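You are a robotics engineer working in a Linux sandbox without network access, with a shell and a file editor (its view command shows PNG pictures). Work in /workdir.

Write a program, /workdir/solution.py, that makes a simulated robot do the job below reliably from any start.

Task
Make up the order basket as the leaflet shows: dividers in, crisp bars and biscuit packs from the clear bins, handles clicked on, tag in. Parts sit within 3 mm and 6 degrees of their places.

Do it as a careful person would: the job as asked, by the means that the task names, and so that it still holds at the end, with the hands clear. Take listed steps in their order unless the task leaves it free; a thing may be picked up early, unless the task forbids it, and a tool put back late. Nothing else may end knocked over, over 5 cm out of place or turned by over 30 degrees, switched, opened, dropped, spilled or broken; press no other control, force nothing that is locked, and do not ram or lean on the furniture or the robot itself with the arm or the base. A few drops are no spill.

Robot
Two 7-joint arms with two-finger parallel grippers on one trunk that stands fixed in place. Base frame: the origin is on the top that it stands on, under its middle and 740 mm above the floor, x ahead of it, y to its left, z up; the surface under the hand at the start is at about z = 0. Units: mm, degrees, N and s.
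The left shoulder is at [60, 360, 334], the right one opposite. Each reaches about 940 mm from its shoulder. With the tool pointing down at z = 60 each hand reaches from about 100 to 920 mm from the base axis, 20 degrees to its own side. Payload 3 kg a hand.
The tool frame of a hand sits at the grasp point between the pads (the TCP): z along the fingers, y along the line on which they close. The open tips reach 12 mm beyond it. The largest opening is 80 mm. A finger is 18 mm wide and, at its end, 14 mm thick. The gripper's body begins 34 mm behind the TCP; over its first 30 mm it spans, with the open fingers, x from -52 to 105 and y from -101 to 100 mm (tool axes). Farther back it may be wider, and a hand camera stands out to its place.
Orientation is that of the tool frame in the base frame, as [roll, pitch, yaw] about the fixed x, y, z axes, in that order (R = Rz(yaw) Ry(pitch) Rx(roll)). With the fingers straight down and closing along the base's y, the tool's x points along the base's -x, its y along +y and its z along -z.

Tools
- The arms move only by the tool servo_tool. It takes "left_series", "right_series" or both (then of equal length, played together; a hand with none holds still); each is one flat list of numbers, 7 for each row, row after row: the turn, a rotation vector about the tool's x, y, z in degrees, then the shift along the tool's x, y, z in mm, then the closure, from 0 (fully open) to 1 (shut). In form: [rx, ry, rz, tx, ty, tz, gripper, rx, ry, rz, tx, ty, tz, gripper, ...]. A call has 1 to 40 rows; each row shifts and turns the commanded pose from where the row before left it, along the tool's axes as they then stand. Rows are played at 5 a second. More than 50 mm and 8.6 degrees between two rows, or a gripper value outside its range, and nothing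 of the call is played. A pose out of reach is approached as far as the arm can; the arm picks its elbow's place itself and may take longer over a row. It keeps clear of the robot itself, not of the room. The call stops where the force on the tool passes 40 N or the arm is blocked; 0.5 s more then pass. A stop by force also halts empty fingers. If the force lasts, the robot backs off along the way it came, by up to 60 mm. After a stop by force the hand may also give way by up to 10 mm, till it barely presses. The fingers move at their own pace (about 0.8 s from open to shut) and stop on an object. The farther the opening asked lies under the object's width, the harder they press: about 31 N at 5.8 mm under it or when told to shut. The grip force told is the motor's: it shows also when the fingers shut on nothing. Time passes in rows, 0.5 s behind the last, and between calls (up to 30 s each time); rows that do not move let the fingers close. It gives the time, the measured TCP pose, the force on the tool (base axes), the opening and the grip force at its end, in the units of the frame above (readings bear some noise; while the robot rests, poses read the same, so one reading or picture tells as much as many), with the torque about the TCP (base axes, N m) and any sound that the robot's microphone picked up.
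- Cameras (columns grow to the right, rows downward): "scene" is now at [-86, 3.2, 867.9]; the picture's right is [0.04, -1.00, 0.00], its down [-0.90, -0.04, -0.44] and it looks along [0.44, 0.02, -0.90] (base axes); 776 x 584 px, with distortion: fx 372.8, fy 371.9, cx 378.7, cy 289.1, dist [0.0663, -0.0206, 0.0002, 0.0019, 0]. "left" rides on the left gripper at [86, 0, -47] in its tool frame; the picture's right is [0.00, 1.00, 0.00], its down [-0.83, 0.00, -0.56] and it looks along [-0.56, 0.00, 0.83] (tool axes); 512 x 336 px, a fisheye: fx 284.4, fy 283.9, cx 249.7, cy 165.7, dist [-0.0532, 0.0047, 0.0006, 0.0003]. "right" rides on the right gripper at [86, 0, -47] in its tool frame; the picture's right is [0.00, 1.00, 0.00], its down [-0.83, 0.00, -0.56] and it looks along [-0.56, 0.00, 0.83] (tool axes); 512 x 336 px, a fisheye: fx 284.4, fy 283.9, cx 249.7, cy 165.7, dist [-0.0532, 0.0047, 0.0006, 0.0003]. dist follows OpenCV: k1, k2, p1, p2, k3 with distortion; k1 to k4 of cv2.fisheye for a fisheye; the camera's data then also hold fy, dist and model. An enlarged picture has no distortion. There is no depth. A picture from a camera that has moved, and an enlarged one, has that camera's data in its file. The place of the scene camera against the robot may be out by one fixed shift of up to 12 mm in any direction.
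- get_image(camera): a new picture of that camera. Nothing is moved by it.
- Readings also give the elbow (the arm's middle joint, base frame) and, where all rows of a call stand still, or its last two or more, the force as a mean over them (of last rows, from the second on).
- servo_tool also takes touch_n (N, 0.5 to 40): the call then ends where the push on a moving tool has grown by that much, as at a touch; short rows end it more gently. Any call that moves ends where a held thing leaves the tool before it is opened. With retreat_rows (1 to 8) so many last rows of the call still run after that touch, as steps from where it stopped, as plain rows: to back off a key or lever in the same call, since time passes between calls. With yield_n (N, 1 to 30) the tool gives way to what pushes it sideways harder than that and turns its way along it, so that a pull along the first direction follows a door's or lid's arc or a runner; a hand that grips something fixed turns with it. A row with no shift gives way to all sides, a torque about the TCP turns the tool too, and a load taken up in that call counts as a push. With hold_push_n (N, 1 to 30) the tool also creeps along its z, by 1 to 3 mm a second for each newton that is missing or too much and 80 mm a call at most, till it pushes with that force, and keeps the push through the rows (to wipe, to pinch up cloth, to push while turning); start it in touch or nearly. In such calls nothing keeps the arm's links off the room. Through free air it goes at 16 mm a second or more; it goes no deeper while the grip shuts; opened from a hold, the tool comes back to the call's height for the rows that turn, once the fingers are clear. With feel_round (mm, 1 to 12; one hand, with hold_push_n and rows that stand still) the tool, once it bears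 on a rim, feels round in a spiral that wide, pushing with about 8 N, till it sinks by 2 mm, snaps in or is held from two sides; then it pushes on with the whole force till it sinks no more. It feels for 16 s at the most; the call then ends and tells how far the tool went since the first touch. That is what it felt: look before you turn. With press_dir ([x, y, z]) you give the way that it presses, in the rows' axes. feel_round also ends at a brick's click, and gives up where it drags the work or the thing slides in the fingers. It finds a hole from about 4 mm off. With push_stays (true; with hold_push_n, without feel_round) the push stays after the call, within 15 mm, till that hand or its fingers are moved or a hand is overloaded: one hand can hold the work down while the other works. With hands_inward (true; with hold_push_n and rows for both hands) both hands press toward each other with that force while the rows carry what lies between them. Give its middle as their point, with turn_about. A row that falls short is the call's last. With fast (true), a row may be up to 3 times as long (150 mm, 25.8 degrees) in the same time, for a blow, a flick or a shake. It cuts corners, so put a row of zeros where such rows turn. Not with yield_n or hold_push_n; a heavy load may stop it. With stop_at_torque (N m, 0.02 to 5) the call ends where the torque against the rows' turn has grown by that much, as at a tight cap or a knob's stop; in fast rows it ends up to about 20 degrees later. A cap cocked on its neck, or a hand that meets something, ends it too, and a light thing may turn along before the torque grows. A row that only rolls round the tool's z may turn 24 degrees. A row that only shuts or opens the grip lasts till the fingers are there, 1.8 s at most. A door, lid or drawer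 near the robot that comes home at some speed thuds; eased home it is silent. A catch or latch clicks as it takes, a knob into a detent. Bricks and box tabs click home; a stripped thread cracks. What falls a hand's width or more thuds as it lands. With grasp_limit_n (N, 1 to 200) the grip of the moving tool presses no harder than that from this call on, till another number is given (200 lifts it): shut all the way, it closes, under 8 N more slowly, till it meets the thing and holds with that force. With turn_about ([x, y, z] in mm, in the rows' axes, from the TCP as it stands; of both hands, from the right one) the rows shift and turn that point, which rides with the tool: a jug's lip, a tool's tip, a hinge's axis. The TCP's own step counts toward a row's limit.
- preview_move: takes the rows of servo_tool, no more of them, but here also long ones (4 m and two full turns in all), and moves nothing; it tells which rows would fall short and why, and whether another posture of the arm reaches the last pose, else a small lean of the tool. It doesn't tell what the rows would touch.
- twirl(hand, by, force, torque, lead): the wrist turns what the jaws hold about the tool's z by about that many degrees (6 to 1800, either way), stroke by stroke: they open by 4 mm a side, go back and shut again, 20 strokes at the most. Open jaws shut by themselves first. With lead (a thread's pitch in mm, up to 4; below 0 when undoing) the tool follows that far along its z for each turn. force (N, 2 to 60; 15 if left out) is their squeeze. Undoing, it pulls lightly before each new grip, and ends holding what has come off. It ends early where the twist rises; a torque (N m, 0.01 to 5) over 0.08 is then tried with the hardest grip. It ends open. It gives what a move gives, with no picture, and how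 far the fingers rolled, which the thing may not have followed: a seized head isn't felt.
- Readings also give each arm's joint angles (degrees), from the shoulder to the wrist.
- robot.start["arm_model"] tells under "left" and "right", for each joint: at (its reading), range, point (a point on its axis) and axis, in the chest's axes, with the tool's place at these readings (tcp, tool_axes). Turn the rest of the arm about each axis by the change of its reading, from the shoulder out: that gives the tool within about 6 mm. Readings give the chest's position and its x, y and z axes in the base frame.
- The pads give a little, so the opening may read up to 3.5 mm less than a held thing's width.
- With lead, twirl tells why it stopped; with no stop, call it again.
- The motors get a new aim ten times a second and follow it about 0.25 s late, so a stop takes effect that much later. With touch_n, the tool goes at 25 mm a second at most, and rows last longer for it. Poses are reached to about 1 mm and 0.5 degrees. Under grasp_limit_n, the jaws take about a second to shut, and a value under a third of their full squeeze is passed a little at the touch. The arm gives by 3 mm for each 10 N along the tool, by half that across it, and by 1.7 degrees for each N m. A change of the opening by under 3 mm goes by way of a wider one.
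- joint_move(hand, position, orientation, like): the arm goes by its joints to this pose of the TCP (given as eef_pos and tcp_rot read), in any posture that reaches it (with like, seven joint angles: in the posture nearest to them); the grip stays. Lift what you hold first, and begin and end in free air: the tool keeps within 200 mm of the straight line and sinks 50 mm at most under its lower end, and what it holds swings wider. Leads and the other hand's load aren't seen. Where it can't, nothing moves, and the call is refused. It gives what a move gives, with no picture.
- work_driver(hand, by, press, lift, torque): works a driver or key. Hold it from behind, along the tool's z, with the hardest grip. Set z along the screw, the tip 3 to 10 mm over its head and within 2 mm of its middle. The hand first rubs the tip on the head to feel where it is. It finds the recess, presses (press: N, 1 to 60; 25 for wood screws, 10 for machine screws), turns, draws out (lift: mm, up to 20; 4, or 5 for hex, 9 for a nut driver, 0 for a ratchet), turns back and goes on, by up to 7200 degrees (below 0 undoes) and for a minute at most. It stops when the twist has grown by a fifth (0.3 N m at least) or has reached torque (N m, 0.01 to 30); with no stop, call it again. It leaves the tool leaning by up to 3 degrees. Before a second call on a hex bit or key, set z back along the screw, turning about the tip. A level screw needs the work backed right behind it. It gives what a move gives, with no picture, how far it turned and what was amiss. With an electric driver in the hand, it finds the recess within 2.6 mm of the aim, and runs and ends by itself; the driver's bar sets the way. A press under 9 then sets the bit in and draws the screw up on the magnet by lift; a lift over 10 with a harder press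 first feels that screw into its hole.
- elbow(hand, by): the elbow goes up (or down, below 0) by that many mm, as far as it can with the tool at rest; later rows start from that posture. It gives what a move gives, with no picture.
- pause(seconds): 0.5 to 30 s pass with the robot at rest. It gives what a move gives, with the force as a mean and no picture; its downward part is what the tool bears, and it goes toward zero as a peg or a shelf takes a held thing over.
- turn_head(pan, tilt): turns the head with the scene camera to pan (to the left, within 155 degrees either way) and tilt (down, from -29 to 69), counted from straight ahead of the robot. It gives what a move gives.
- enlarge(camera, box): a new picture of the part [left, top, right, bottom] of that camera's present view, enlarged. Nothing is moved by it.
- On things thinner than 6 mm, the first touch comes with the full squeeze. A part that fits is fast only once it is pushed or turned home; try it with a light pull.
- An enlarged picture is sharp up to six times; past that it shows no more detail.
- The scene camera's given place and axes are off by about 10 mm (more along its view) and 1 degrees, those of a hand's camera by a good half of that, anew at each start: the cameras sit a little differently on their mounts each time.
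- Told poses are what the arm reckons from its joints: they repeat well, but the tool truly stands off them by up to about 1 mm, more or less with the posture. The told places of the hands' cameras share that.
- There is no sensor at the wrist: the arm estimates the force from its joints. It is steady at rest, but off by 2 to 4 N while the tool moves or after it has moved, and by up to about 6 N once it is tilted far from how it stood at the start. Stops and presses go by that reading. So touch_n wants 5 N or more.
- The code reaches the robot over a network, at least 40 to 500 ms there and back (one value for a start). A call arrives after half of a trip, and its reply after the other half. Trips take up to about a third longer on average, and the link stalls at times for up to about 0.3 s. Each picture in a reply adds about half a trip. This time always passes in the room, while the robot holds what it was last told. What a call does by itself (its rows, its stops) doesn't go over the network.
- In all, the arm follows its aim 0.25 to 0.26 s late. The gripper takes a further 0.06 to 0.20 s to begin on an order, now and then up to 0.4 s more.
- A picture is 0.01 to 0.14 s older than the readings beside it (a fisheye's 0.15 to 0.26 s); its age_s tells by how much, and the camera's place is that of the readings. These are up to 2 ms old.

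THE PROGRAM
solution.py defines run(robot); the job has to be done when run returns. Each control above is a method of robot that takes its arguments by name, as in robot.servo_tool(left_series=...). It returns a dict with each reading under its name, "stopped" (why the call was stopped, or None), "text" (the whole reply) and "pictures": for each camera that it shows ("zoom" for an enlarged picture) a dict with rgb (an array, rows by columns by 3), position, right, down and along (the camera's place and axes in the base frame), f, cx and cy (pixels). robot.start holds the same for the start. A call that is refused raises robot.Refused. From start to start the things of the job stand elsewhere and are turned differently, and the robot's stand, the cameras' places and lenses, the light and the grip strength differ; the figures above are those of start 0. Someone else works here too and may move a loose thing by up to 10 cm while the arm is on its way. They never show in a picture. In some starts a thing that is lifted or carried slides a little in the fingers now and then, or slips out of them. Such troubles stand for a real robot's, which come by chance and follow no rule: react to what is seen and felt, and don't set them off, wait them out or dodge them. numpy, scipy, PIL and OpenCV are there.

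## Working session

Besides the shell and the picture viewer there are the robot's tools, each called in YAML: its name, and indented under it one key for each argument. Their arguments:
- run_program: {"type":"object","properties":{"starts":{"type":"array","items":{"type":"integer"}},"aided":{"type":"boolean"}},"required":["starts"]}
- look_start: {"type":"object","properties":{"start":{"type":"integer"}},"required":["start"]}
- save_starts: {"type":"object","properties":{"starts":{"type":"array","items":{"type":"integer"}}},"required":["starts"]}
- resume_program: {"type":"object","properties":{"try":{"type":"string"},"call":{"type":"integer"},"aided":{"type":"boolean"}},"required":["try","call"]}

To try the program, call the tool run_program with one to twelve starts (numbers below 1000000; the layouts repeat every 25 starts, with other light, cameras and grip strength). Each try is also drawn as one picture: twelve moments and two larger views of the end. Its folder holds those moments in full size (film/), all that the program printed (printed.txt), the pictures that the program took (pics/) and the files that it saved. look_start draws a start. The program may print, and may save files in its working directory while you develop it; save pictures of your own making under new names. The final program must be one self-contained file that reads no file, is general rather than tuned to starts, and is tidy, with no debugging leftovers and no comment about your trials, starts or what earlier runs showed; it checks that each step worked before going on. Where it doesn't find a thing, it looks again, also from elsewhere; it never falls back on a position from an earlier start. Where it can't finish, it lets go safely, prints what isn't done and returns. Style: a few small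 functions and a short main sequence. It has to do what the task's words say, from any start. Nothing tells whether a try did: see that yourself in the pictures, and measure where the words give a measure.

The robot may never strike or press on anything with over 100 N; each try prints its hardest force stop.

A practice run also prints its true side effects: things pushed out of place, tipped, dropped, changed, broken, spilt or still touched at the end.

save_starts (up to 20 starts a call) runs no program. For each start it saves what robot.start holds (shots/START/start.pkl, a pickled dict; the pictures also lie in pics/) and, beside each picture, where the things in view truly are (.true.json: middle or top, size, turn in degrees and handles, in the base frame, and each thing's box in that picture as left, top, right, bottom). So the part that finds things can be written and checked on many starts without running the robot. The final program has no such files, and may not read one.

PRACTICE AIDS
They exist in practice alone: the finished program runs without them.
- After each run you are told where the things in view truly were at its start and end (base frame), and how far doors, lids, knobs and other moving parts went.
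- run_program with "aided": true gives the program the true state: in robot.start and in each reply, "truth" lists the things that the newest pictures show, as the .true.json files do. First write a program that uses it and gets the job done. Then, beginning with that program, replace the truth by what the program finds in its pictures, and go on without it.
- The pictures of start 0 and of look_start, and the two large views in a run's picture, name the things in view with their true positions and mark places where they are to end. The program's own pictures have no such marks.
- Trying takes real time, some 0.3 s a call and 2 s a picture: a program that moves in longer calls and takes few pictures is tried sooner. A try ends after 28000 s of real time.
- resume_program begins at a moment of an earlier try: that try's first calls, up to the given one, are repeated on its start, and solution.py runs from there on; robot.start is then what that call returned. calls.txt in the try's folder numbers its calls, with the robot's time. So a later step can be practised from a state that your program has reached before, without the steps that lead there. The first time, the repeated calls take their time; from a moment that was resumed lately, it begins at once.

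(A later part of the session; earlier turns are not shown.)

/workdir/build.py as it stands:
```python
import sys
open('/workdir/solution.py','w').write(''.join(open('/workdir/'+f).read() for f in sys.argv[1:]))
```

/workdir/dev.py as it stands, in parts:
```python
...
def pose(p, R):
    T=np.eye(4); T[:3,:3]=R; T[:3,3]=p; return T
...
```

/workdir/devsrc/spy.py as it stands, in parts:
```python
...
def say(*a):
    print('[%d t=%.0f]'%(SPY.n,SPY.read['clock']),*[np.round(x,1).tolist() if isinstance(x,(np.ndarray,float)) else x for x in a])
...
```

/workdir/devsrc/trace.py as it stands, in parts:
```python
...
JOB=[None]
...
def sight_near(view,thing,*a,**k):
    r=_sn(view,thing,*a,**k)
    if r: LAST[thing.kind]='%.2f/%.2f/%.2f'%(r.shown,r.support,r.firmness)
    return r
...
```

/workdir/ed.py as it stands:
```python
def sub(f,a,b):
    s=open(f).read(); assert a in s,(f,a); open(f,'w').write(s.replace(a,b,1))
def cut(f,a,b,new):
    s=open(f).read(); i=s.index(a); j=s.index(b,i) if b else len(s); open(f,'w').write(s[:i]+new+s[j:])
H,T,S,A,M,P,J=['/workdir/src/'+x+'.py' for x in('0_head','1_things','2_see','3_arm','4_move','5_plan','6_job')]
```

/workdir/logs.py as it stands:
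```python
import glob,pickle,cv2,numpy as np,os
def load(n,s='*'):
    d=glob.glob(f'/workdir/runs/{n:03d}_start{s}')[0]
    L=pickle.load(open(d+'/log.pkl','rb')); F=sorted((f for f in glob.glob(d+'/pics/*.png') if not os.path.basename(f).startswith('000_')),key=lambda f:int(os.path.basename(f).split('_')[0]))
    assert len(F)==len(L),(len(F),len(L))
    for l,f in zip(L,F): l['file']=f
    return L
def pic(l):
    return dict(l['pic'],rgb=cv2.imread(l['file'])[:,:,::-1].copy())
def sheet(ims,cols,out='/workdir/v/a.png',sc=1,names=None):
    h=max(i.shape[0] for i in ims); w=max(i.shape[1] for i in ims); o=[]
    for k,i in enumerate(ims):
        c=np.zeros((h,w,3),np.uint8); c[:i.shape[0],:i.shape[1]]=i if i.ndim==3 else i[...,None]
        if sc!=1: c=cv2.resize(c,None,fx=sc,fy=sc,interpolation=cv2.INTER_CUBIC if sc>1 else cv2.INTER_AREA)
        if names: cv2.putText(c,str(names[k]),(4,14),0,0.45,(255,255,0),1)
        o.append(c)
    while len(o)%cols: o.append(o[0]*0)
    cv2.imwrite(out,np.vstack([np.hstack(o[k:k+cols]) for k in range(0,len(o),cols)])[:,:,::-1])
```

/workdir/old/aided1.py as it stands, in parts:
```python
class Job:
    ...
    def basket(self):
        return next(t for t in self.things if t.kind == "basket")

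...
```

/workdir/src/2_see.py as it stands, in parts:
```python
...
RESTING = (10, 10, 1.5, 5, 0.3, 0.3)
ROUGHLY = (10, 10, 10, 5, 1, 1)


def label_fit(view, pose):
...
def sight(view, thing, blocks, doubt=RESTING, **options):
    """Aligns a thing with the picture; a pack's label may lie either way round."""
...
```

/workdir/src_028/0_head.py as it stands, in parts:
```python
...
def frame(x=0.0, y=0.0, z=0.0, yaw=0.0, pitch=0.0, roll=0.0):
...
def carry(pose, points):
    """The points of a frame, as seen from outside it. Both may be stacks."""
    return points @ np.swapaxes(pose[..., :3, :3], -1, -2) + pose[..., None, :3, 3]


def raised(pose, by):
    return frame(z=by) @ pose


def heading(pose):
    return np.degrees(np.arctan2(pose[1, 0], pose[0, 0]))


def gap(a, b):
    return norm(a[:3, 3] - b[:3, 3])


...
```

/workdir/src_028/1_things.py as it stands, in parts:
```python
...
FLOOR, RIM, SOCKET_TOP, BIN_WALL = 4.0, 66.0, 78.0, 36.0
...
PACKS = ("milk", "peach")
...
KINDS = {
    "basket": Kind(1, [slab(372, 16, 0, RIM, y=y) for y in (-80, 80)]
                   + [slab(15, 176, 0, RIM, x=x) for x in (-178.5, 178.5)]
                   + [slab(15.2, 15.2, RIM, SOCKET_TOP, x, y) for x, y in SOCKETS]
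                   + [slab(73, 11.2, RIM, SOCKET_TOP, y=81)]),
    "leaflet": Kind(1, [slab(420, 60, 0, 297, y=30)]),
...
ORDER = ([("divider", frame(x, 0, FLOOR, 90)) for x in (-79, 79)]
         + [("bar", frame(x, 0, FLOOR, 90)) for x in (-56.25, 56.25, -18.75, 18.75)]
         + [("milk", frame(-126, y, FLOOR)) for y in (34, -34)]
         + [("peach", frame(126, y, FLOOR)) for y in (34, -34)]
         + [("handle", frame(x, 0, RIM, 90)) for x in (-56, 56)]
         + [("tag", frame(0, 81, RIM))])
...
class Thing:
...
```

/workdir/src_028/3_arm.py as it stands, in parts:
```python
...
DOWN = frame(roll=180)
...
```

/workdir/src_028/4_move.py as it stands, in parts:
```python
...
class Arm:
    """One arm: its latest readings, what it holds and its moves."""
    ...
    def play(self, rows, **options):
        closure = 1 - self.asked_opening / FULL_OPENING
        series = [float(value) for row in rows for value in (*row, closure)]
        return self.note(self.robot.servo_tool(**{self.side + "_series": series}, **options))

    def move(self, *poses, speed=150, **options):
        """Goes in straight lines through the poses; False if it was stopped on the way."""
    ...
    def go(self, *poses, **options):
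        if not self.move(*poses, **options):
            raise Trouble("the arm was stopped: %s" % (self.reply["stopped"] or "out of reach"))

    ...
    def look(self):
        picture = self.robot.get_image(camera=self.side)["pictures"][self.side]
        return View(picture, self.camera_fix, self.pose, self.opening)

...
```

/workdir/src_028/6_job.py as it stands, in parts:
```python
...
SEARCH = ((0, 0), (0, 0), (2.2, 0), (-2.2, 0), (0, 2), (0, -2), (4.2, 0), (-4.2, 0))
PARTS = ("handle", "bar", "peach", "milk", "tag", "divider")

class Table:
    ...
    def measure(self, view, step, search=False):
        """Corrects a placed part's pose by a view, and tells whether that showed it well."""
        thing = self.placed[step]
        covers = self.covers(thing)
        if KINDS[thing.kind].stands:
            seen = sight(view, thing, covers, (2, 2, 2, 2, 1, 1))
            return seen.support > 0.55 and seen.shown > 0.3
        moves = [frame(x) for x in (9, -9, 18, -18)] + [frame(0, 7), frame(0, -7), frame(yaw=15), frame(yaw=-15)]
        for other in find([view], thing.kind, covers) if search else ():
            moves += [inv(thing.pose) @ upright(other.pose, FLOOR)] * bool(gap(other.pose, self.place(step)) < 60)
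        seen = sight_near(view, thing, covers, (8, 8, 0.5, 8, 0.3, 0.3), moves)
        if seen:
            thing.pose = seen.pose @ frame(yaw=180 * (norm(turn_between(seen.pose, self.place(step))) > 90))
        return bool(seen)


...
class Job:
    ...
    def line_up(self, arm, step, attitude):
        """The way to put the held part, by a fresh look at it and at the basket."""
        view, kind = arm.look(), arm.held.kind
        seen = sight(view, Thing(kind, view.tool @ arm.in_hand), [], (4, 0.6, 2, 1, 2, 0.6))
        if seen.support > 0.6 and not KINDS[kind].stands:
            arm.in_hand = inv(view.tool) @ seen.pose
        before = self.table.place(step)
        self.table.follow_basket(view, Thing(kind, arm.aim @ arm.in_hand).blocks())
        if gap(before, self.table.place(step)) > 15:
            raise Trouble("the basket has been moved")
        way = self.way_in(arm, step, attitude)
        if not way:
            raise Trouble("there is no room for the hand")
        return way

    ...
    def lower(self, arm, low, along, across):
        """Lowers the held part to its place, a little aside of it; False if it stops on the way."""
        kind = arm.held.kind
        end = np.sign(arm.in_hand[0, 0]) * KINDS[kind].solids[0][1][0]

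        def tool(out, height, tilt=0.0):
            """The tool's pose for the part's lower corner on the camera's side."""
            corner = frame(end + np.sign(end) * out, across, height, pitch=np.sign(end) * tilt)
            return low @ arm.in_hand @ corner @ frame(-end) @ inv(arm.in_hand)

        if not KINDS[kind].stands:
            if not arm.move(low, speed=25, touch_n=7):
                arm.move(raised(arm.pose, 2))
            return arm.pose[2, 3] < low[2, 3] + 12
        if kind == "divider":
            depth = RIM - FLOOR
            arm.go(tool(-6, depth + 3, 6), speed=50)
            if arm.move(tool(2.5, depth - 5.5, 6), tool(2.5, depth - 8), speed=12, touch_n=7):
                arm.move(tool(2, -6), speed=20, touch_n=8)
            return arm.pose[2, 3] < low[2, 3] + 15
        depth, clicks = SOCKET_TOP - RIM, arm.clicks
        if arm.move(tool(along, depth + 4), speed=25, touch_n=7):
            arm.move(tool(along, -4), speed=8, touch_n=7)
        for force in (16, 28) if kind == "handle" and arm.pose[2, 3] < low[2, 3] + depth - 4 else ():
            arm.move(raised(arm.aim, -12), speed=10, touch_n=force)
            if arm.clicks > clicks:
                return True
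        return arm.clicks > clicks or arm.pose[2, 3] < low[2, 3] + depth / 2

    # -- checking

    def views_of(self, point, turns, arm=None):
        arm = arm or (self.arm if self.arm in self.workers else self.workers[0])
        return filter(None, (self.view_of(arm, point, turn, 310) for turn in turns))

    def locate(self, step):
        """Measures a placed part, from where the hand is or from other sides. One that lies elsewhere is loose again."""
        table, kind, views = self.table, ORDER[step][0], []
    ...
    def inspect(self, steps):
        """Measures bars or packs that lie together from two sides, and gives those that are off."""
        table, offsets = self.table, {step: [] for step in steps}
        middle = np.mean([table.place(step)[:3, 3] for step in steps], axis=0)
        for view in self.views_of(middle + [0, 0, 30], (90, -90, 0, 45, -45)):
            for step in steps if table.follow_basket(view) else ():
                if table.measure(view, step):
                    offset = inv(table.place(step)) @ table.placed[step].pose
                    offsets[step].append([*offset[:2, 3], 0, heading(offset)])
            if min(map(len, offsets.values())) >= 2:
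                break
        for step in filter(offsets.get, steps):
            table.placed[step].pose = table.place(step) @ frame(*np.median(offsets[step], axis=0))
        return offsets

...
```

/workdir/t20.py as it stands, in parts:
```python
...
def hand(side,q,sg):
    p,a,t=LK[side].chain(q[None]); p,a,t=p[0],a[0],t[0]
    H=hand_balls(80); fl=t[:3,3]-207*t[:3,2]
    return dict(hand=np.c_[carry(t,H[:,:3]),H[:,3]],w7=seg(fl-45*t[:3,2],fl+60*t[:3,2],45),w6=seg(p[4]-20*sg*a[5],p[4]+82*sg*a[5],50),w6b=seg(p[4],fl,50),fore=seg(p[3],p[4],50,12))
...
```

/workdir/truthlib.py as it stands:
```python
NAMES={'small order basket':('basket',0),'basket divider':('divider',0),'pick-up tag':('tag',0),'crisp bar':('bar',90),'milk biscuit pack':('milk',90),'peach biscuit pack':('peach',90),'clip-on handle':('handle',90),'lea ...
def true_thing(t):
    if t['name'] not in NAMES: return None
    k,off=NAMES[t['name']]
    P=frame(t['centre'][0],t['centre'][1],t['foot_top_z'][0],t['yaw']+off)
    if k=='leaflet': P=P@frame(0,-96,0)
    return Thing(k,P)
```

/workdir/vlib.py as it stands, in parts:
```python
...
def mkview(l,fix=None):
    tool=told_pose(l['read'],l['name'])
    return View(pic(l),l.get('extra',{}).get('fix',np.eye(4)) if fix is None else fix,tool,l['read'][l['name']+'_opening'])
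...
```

```bash
cd /workdir && cat > exp/feel.py <<'E'


def run(robot):
    arm=Arm(robot,'right'); arm.asked_opening=0
    clear=arm.pose.copy(); low=raised(clear,-27); zlow=low[2,3]
    def feel(off,push,width):
        t0=SPY.read['clock']
        arm.go(raised(low,16)@frame(*off),speed=30)
        arm.move(raised(low,8)@frame(*off),speed=8,touch_n=7); z1=arm.pose[2,3]-zlow
        arm.play([np.zeros(6)]*3,hold_push_n=push,feel_round=width)
        e=inv(low)@arm.pose
        say('feel',off,push,'z1 %.1f'%z1,'end',e[:3,3],'force',arm.force,'dt %.0f'%(SPY.read['clock']-t0),'open',arm.opening)
        return arm.pose[2,3]-zlow<3
    def corner(off):
        t0=SPY.read['clock']; hand=inv(frame(6,0,47)@DOWN); end=33*np.sign(hand[0,0])
        def tool(out,height,tilt=0.0):
            return low@frame(*off)@hand@frame(end+np.sign(end)*out,0,height,pitch=np.sign(end)*tilt)@frame(-end)@inv(hand)
        arm.go(tool(-7,15,10),speed=40)
        a=arm.move(tool(-7,6,10),speed=8,touch_n=7); z1=(arm.pose@hand@frame(end))[2,3]-(low@hand)[2,3]
        b=c=None
        if a:
            b=arm.move(tool(4,6,10),speed=8,touch_n=7)
            x=(inv(low@frame(*off)@hand)@arm.pose@hand@frame(end))[0,3]*np.sign(end)-33
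            c=arm.move(tool(x-.3,6),tool(x-.3,-3),speed=12,touch_n=9)
        e=inv(low)@arm.pose
        say('corner',off,a,b,c,'z1 %.1f'%z1,'end',e[:3,3],'force',arm.force,'dt %.0f'%(SPY.read['clock']-t0))
        return arm.pose[2,3]-zlow<3
    def after(ok):
        nonlocal low
        if ok: low=frame(*(arm.pose-low)[:2,3])@low
        arm.go(raised(arm.pose,clear[2,3]-arm.pose[2,3]),speed=30)
        arm.go(raised(low,27))
    ok=feel((0,0),12,4); print(arm.reply['text'][-700:]); after(ok)
    for off in ((3,0),(-3,0),(0,2.5),(0,-2.5),(2.5,2),(-2.5,-2),(4,0),(0,0)):
        after(feel(off,12,5))
    for off in ((3,0),(-3,0),(0,1.5),(0,-1.5),(2.5,1),(-2.5,-1),(0,2.5),(0,0)):
        after(corner(off))
    arm.look()
E
python3 build.py src/[0-9]_*.py truthlib.py exp/feel.py devsrc/spy.py
```

```text
(no output)
```

resume_program:
  try: "028_start319"
  call: 386
  aided: true

```text
start 319: the program ran to its end; ended at 1098 s after 92 calls; force stops 0; side effects: ob tag is still touched; picture: runs/029_start319/film.png
truly, at the start (base frame, mm): small order basket middle [352.0, -506.0, 39.0], turned -92.0 degrees; basket divider middle [514.0, -374.0, 46.0], turned -93.0 degrees; basket divider middle [499.0, -644.0, 46.0], turned -93.0 degrees; pick-up tag middle [506.0, -509.0, 34.0], turned -93.0 degrees; crisp bar middle [600.0, -169.0, 14.0], turned -24.0 degrees; crisp bar middle [335.0, -144.0, 18.0], turned 102.0 degrees; crisp bar middle [185.0, -128.0, 14.0], turned 13.0 degrees; crisp bar middle [337.0, -225.0, 18.0], turned -95.0 degrees; milk biscuit pack middle [117.0, -589.0, 15.0], turned 54.0 degrees; milk biscuit pack middle [355.0, -768.0, 19.0], turned -92.0 degrees; peach biscuit pack middle [69.0, -775.0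, 15.0], turned -4.0 degrees; peach biscuit pack middle [127.0, -929.0, 15.0], turned 141.0 degrees; clip-on handle middle [465.0, -150.0, 53.0], turned 0.0 degrees; clip-on handle middle [506.0, -862.0, 53.0], turned 25.0 degrees; name board middle [475.0, 185.0, 44.0], turned -90.0 degrees; left handle holder middle [465.0, -150.0, 10.0], turned -90.0 degrees
truly, at the end (base frame, mm): small order basket middle [352.0, -464.0, 39.0], turned -91.0 degrees; basket divider middle [351.0, -544.0, 42.0], turned 179.0 degrees; basket divider middle [354.0, -384.0, 42.0], turned -1.0 degrees; pick-up tag middle [433.0, -465.0, 118.0], turned -92.0 degrees; crisp bar middle [355.0, -407.0, 18.0], turned -91.0 degrees; crisp bar middle [352.0, -521.0, 18.0], turned 89.0 degrees; crisp bar middle [352.0, -446.0, 18.0], turned -93.0 degrees; crisp bar middle [353.0, -484.0, 18.0], turned -90.0 degrees; milk biscuit pack middle [392.0, -337.0, 19.0], turned -3.0 degrees; milk biscuit pack middle [321.0, -334.0, 19.0], turned 0.0 degrees; peach biscuit pack middle [385.0, -596.0, 19.0], turned 0.0 degrees; peach biscuit pack middle [315.0, -596.0, 19.0], turned -1.0 degrees; clip-on handle middle [353.0, -408.0, 111.0], turned 89.0 degrees; clip-on handle middle [351.0, -520.0, 111.0], turned 89.0 degrees; divider holder middle [506.0, -509.0, 10.0], turned -93.0 degrees; leaflet middle [662.0, -476.0, 133.0], turned -92.0 degrees
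```

```bash
cd /workdir && cut -c1-420 runs/029_start319/trace.txt | grep -v "TOUCH'}$"
```

```text
   [3 servo_tool t=849] {'stopped': 'stopped in row 3 (right hand): it sank and bears again, or is held from two sides', 'the right tool went since the first touch': [-0.9, 0.0, -9.6]}
[3 t=849] feel (0, 0) 12 z1 10.9 end [-0.1, -0.8, -1.1] force [1.2, 2.0, 3.8] dt 6 open 3.6
_eef_pos: [432.8, -500.0, 113.2]
right_tcp_rot: [180.0, -0.1, 87.8]
right_wrist_force: [1.2, 2.0, 3.8]
right_mean force: [-0.31, -0.52, 7.57]
right_ft_torque: [-0.2, 0.04, -0.03]
right_opening: 3.6
right_finger_force: 22.9
right_joint angles: [-17.0, 1.9, -3.5, 156.6, 0.6, 21.5, 71.1]
right_elbow: [147.0, -392.0, 647.2]
right joints allow a turn about the tool's z of: [40.0, -280.0]
the right tool went since the first touch: [-0.9, 0.0, -9.6]
chest position: [0.1, 0.1, 334.1]
chest axes: [[1.0, 0.0, 0.0], [0.0, 1.0, 0.0], [0.0, 0.0, 1.0]]
head pan, tilt: [-40.5, 62.7]
stopped in row 3 (right hand): it sank and bears again, or is held from two sides; the commanded pose is now the measured one
   [8 servo_tool t=859] {'stopped': 'stopped in row 3 (right hand): it sank and bears again, or is held from two sides', 'the right tool went since the first touch': [-0.4, -1.5, -11.8]}
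[8 t=859] feel (3, 0) 12 z1 13.2 end [0.6, -0.0, -1.1] force [2.5, 2.7, -0.7] dt 8 open 3.6
   [13 servo_tool t=883] {'the right tool went since the first touch': [2.4, 5.0, -0.5]}
[13 t=883] feel (-3, 0) 12 z1 7.4 end [2.6, 2.6, -0.6] force [-0.7, 4.2, 7.3] dt 21 open 3.6
   [18 servo_tool t=895] {'stopped': 'stopped in row 3 (right hand): it sank and bears again, or is held from two sides', 'the right tool went since the first touch': [-2.6, 1.4, -12.0]}
[18 t=895] feel (0, 2.5) 12 z1 12.7 end [0.3, 1.3, -0.5] force [3.2, 0.7, 1.0] dt 8 open 3.6
   [23 servo_tool t=919] {'the right tool went since the first touch': [2.2, 5.0, 0.0]}
[23 t=919] feel (0, -2.5) 12 z1 8.8 end [5.2, -0.7, -0.5] force [-0.1, 2.3, 5.6] dt 21 open 3.6
   [28 servo_tool t=929] {'stopped': 'stopped in row 3 (right hand): it sank and bears again, or is held from two sides', 'the right tool went since the first touch': [-2.7, -0.8, -11.9]}
[28 t=929] feel (2.5, 2) 12 z1 12.7 end [1.2, 0.7, -0.5] force [2.2, 1.0, 0.7] dt 7 open 3.6
   [33 servo_tool t=942] {'stopped': 'stopped in row 3 (right hand): it sank and bears again, or is held from two sides', 'the right tool went since the first touch': [1.4, 2.4, -11.6]}
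[33 t=942] feel (-2.5, -2) 12 z1 12.5 end [-0.5, -0.5, -0.7] force [2.8, 2.0, 0.1] dt 10 open 3.6
   [38 servo_tool t=955] {'stopped': 'stopped in row 3 (right hand): it sank and bears again, or is held from two sides', 'the right tool went since the first touch': [1.2, -2.7, -12.0]}
[38 t=955] feel (4, 0) 12 z1 12.8 end [1.3, 2.0, -0.6] force [2.1, 3.0, 0.0] dt 10 open 3.6
   [43 servo_tool t=979] {'the right tool went since the first touch': [-4.9, 2.7, 0.0]}
[43 t=979] feel (0, 0) 12 z1 8.6 end [2.5, -5.2, -0.5] force [3.2, -4.3, 7.1] dt 21 open 3.6
[49 t=995] corner (3, 0) True True False z1 2.9 end [9.2, -0.6, -0.5] force [1.1, 0.4, 0.4] dt 12
[55 t=1010] corner (-3, 0) True True False z1 5.6 end [0.5, 0.4, -0.9] force [1.1, 0.5, 1.0] dt 13
[61 t=1026] corner (0, 1.5) True True False z1 5.0 end [3.9, 1.5, -0.7] force [1.5, 1.4, 0.8] dt 13
[67 t=1042] corner (0, -1.5) True True False z1 6.8 end [3.7, -1.4, -0.5] force [4.9, 1.4, 1.4] dt 13
[73 t=1057] corner (2.5, 1) True True False z1 6.1 end [5.3, 0.1, -1.0] force [2.6, 1.7, 2.9] dt 12
[79 t=1073] corner (-2.5, -1) True True False z1 5.8 end [1.6, -0.5, -0.3] force [3.3, 1.5, 0.7] dt 13
[83 t=1080] corner (0, 2.5) False None None z1 12.7 end [1.3, 3.3, -16.6] force [2.0, 2.4, 1.4] dt 4
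[89 t=1095] corner (0, 0) True True False z1 5.9 end [2.2, -0.4, -1.0] force [4.2, 1.1, 0.4] dt 13
[92 t=1098] end; cpu 1.1
```

```bash
cd /workdir && cat > t46.py <<'E'
from vlib import *
D=pickle.load(open('allviews.pkl','rb'))
R=[]
for l in D:
    ex=l['extra']
    if not l['tag'].startswith('line_up') or not ex['held'] or KINDS[ex['held'][0]].stands or not l['truth']: continue
    kind,ih=ex['held']; v=mkview(l); P=[t for t in l['truth'] if true_thing(t) and true_thing(t).kind==kind and t['centre'][2]>100]
    if not P: continue
    h=14 if kind=='bar' else 15
    def e(pose): return pose[:3,:3].T@(carry(pose,np.array([[0,0,h]]))[0]-P[0]['centre'])
    th=Thing(kind,v.tool@ih); doubt=(4, 0.6, 2, 1, 2, 0.6)
    a=sight(v,th,[],doubt)
    ss=[sight(v,Thing(kind,th.pose@frame(x,0,z)),[],doubt) for x,z in ((0,0),(9,0),(-9,0),(18,0),(-18,0),(0,-6))]
    b=max(ss,key=lambda s:s.support+s.firmness+2*s.label)
    ea=e(a.pose if a.support>.6 else th.pose); eb=e(b.pose)
    R.append((kind=='bar',*e(th.pose),*ea,*eb))
    if max(norm(ea),norm(eb))>3.5 or b.support<.6: print(l['run'],l['n'],kind,'prior',e(th.pose).round(1),'old',ea.round(1),'%.2f'%a.support,'new',eb.round(1),'sh %.2f su %.2f f %.2f l %.2f'%(b.shown,b.support,b.firmness,b.label),'tilt',P[0]['tilt'])
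R=np.array(R,float)
for m in (1,0):
    r=R[R[:,0]==m][:,1:]; print(len(r),np.sqrt((r**2).mean(0)).reshape(3,3))
E
OMP_NUM_THREADS=1 python3 t46.py
```

```text
(16, 7) 149 bar prior [ 2.3  0.3 -2.3] old [ 2.9  2.3 -0.8] 0.90 new [-7.7  2.3 -0.6] sh 0.78 su 0.85 f 0.67 l 1.00 tilt 0
(16, 7) 151 bar prior [3.7 0.9 0.1] old [2.2 1.7 0.3] 0.90 new [-8.6  1.7  0.6] sh 0.79 su 0.85 f 0.67 l 1.00 tilt 1
(19, 103) 196 bar prior [-0.2  0.2 -0.6] old [-0.4  0.2 -0.6] 0.61 new [21.8 -0.   1.8] sh 0.18 su 0.70 f 0.50 l 1.00 tilt 23
(19, 103) 210 bar prior [-0.7 -0.2 -1.4] old [-0.8 -0.2 -1.3] 0.63 new [21.4 -0.4  1. ] sh 0.18 su 0.72 f 0.50 l 1.00 tilt 23
(21, 113) 160 bar prior [-0.6 -0.4 -2.3] old [-1.8 -0.4 -1.6] 0.75 new [-2.3 -0.3 -4.3] sh 0.24 su 0.81 f 0.75 l 1.00 tilt 24
(23, 116) 118 bar prior [-24.4  -0.    2.2] old [-24.4  -0.    2.2] 0.59 new [-32.1   0.1   1.8] sh 0.17 su 0.80 f 0.75 l 1.00 tilt 12
(23, 116) 126 bar prior [-25.9   0.4   4.6] old [-26.4   0.5   3.5] 0.70 new [-10.6   0.5   3.2] sh 0.37 su 0.88 f 0.60 l 1.00 tilt 18
(23, 116) 186 bar prior [ 0.7 -0.8 -2.1] old [-0.6 -1.1 -1.6] 0.79 new [-2.3 -0.8 -6.4] sh 0.20 su 0.78 f 0.69 l 1.00 tilt 12
(23, 116) 217 bar prior [ 0.2 -0.5 -1.4] old [-1.4 -0.3 -0.5] 0.77 new [-2.  -0.5 -3.6] sh 0.24 su 0.84 f 0.78 l 1.00 tilt 24
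(23, 116) 289 bar prior [ 3.3 -2.2  5.9] old [ 0.  -1.6  4.2] 0.83 new [ 0.  -1.6  4.2] sh 0.25 su 0.83 f 0.71 l 1.00 tilt 26
(28, 305) 310 milk prior [ 2.6  0.4 -2. ] old [ 2.4  0.  -0.6] 0.91 new [ 2.8  1.1 -4.9] sh 0.85 su 0.58 f 0.50 l 0.40 tilt 0
(28, 306) 125 bar prior [ 1.  -0.6  9.8] old [ 3.5 -0.5  6.2] 0.95 new [ 3.5 -0.5  6.2] sh 0.41 su 0.95 f 0.92 l 1.00 tilt 22
(28, 314) 166 bar prior [-0.6  0.3  1. ] old [ 0.5  0.7 -0.5] 0.88 new [-8.5  0.8 -0.5] sh 0.73 su 0.89 f 0.67 l 1.00 tilt 8
(28, 314) 236 milk prior [-1.1 -0.6  5.2] old [-5.2 -0.7  0.4] 0.64 new [-0.4 -0.7  0. ] sh 1.00 su 0.82 f 0.71 l 0.68 tilt 0
(28, 314) 297 milk prior [ 1.6 -0.6  7.1] old [ 1.6 -0.6  7.1] 0.42 new [-0.6 -0.8 -1. ] sh 1.00 su 0.94 f 0.91 l 0.66 tilt 2
(28, 314) 384 peach prior [-18.7   0.    2.6] old [-18.7   0.    2.6] 0.56 new [-0.1  0.1  1.3] sh 1.00 su 0.80 f 0.76 l 0.77 tilt 2
111 [[3.61 0.81 2.28]
 [3.57 0.83 1.05]
 [4.67 0.83 1.35]]
69 [[2.78 0.7  2.37]
 [2.59 0.66 1.26]
 [1.09 0.66 1.02]]
```

```bash
cd /workdir && cat score.py; cat mk.sh build.py
```

```text
"""rows: start | basket x y yaw | 2 dividers | tag | 4 bars | 2 milk | 2 peach | 2 handles (x y yaw each)"""
import sys,numpy as np
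from scipy.optimize import least_squares
PL=[[(-79,0),(79,0)],[(0,81)],[(-56.25,0),(-18.75,0),(18.75,0),(56.25,0)],[(-126,34),(-126,-34)],[(126,34),(126,-34)],[(-56,0),(56,0)]]
NM=['div','tag','bar','milk','peach','handle']; OFF=[90,0,0,90,90,0]
def score(s,v):
    v=np.array(v,float).reshape(-1,3); b=v[0]; groups=np.split(v[1:],np.cumsum([len(p) for p in PL])[:-1])
    def rel(b,g):
        c,sn=np.cos(np.radians(b[2])),np.sin(np.radians(b[2])); d=g[:,:2]-b[:2]
        return np.c_[d[:,0]*c+d[:,1]*sn,-d[:,0]*sn+d[:,1]*c]
    def errs(b,k):
        r=rel(b,groups[k]); P=np.array(PL[k]); return r-P[np.linalg.norm(r[:,None]-P,axis=2).argmin(1)]
    f=least_squares(lambda x:np.r_[(x-b)/0.29,errs(x,5).ravel()/0.5,errs(x,1).ravel()/0.7,errs(x,0)[:,1]/0.8],b).x
    out=[];worst=0;wt=0
    for k in range(6):
        e=np.linalg.norm(errs(f,k),axis=1); t=abs((groups[k][:,2]-f[2]-OFF[k]+90)%180-90); worst=max(worst,e.max()); wt=max(wt,t.max())
        out.append('%s %s'%(NM[k],'/'.join('%.1f'%x for x in e)))
    print(s,'OK ' if worst<=3 and wt<=6 else 'BAD','worst %.1f mm %.0f deg |'%(worst,wt),'  '.join(out))
if __name__=='__main__':
  for l in sys.stdin:
    if l.strip(): w=l.split(); score(w[0],w[1:])
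cd /workdir; python3 build.py src/[0-9]_*.py truthlib.py devsrc/trace.py devsrc/spy.py && python3 -m pyflakes solution.py 2>/dev/null; python3 -c "exec(open('/workdir/solution.py').read())"
import sys
open('/workdir/solution.py','w').write(''.join(open('/workdir/'+f).read() for f in sys.argv[1:]))
```

```bash
cd /workdir && python3 - <<'E'
from ed import *
sub(J,'''        view, kind = arm.look(), arm.held.kind
        seen = sight(view, Thing(kind, view.tool @ arm.in_hand), [], (4, 0.6, 2, 1, 2, 0.6))
        if seen.support''','''        view, kind = arm.look(), arm.held.kind
        held, slides = Thing(kind, view.tool @ arm.in_hand), [*LENGTHWISE, frame(z=-6)]
        seen = kind in PACKS and sight_near(view, held, [], GRIPPED, slides) or sight(view, held, [], GRIPPED)
        if seen.support''')
sub(J,'''        moves = [frame(x) for x in (9, -9, 18, -18)] + [frame(0, 7), frame(0, -7), frame(yaw=15), frame(yaw=-15)]''',
'''        moves = [*LENGTHWISE, frame(0, 7), frame(0, -7), frame(yaw=15), frame(yaw=-15)]''')
sub(J,'''PARTS = (''','''LENGTHWISE = [frame(x) for x in (9, -9, 18, -18)]
PARTS = (''')
sub(S,'''ROUGHLY = (10, 10, 10, 5, 1, 1)
''','''ROUGHLY = (10, 10, 10, 5, 1, 1)
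GRIPPED = (4, 0.6, 2, 1, 2, 0.6)
''')
cut(J,'''        if not KINDS[kind].stands:
            if not arm.move(low, speed=25''','''    # -- checking''','''        def height():
            return arm.pose[2, 3] - low[2, 3]

        if not KINDS[kind].stands:
            if not arm.move(low, speed=25, touch_n=7):
                arm.move(raised(arm.pose, 2))
            return height() < 12
        if kind == "divider":
            depth = RIM - FLOOR
            arm.go(tool(-6, depth + 3, 6), speed=50)
            if arm.move(tool(2.5, depth - 5.5, 6), tool(2.5, depth - 8), speed=12, touch_n=7):
                arm.move(tool(2, -6), speed=20, touch_n=8)
            return height() < 15
        depth, clicks = SOCKET_TOP - RIM, arm.clicks
        if arm.move(tool(along, depth + 4), speed=25, touch_n=7):
            arm.move(tool(along, -4), speed=8, touch_n=7)
        if kind == "tag":
            if 2 < height() < depth - 2:
                arm.move(raised(arm.aim, -height() - 4), speed=8, touch_n=14)
            if height() > depth / 2:
                arm.play([np.zeros(6)] * 3, hold_push_n=12, feel_round=5)
            return height() < depth / 3
        for force in (16, 28) if height() < depth - 4 else ():
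            arm.move(raised(arm.aim, -12), speed=10, touch_n=force)
            if arm.clicks > clicks:
                return True
        return arm.clicks > clicks or height() < depth / 2

''')
sub(J,'''            if min(map(len, offsets.values())) >= 2:
                break''','''            if all(len(seen) > 2 or len(seen) == 2 and norm(np.subtract(*seen)[:2]) < 2 for seen in offsets.values()):
                break''')
E
cat >> devsrc/trace.py <<'E'

def _score():
    from scipy.optimize import least_squares
    T=JOB[0].table
    if not SPY.truth or not T.basket: return
    x,y=T.basket.pose[:2,3]; seen={}
    SPY.r.turn_head(pan=float(np.degrees(np.arctan2(y,x+86))),tilt=55.0)
    truth=SPY.r.get_image(camera='scene')['truth']
    th=[(true_thing(t),t) for t in truth if true_thing(t)]
    B=[t for k,t in th if k.kind=='basket'][0]; b=np.array([*B['centre'][:2],B['yaw']],float)
    def errs(b,kind):
        out=[]
        for k,P in ORDER:
            if k!=kind: continue
            pl=frame(b[0],b[1],0,b[2])@P; c=[(a,t) for a,t in th if a.kind==k]
            if not c: out.append([99,99,99,99,99]); continue
            a,t=min(c,key=lambda e:gap(e[0].pose,pl)); e=inv(pl)@a.pose
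            out.append([*e[:3,3],(heading(e)+90)%180-90,t['tilt']])
        return np.array(out)
    f=least_squares(lambda x:np.r_[(x-b)/0.29,errs(x,'handle')[:,:2].ravel().clip(-3,3)/0.5,errs(x,'tag')[:,:2].ravel().clip(-3,3)/0.7,errs(x,'divider')[:,0].clip(-3,3)/0.8],b).x
    E={k:errs(f,k) for k in ('divider','bar','milk','peach','handle','tag')}; A=np.vstack(list(E.values()))
    w,wt=norm(A[:,:3],axis=1).max(),np.abs(A[:,3:]).max()
    print('Step score %s %.1f mm %.0f deg |'%('OK' if w<=3 and wt<=6 else 'BAD',w,wt),' '.join(k[0]+':'+'/'.join('%.1f'%x for x in norm(e[:,:3],axis=1)) for k,e in E.items()))
    print('errors',{k:e[:,:4].round(1).tolist() for k,e in E.items()})
_run0=run
def run(robot):
    _run0(robot); _score()
E
sh mk.sh
```

```text
(no output)
```

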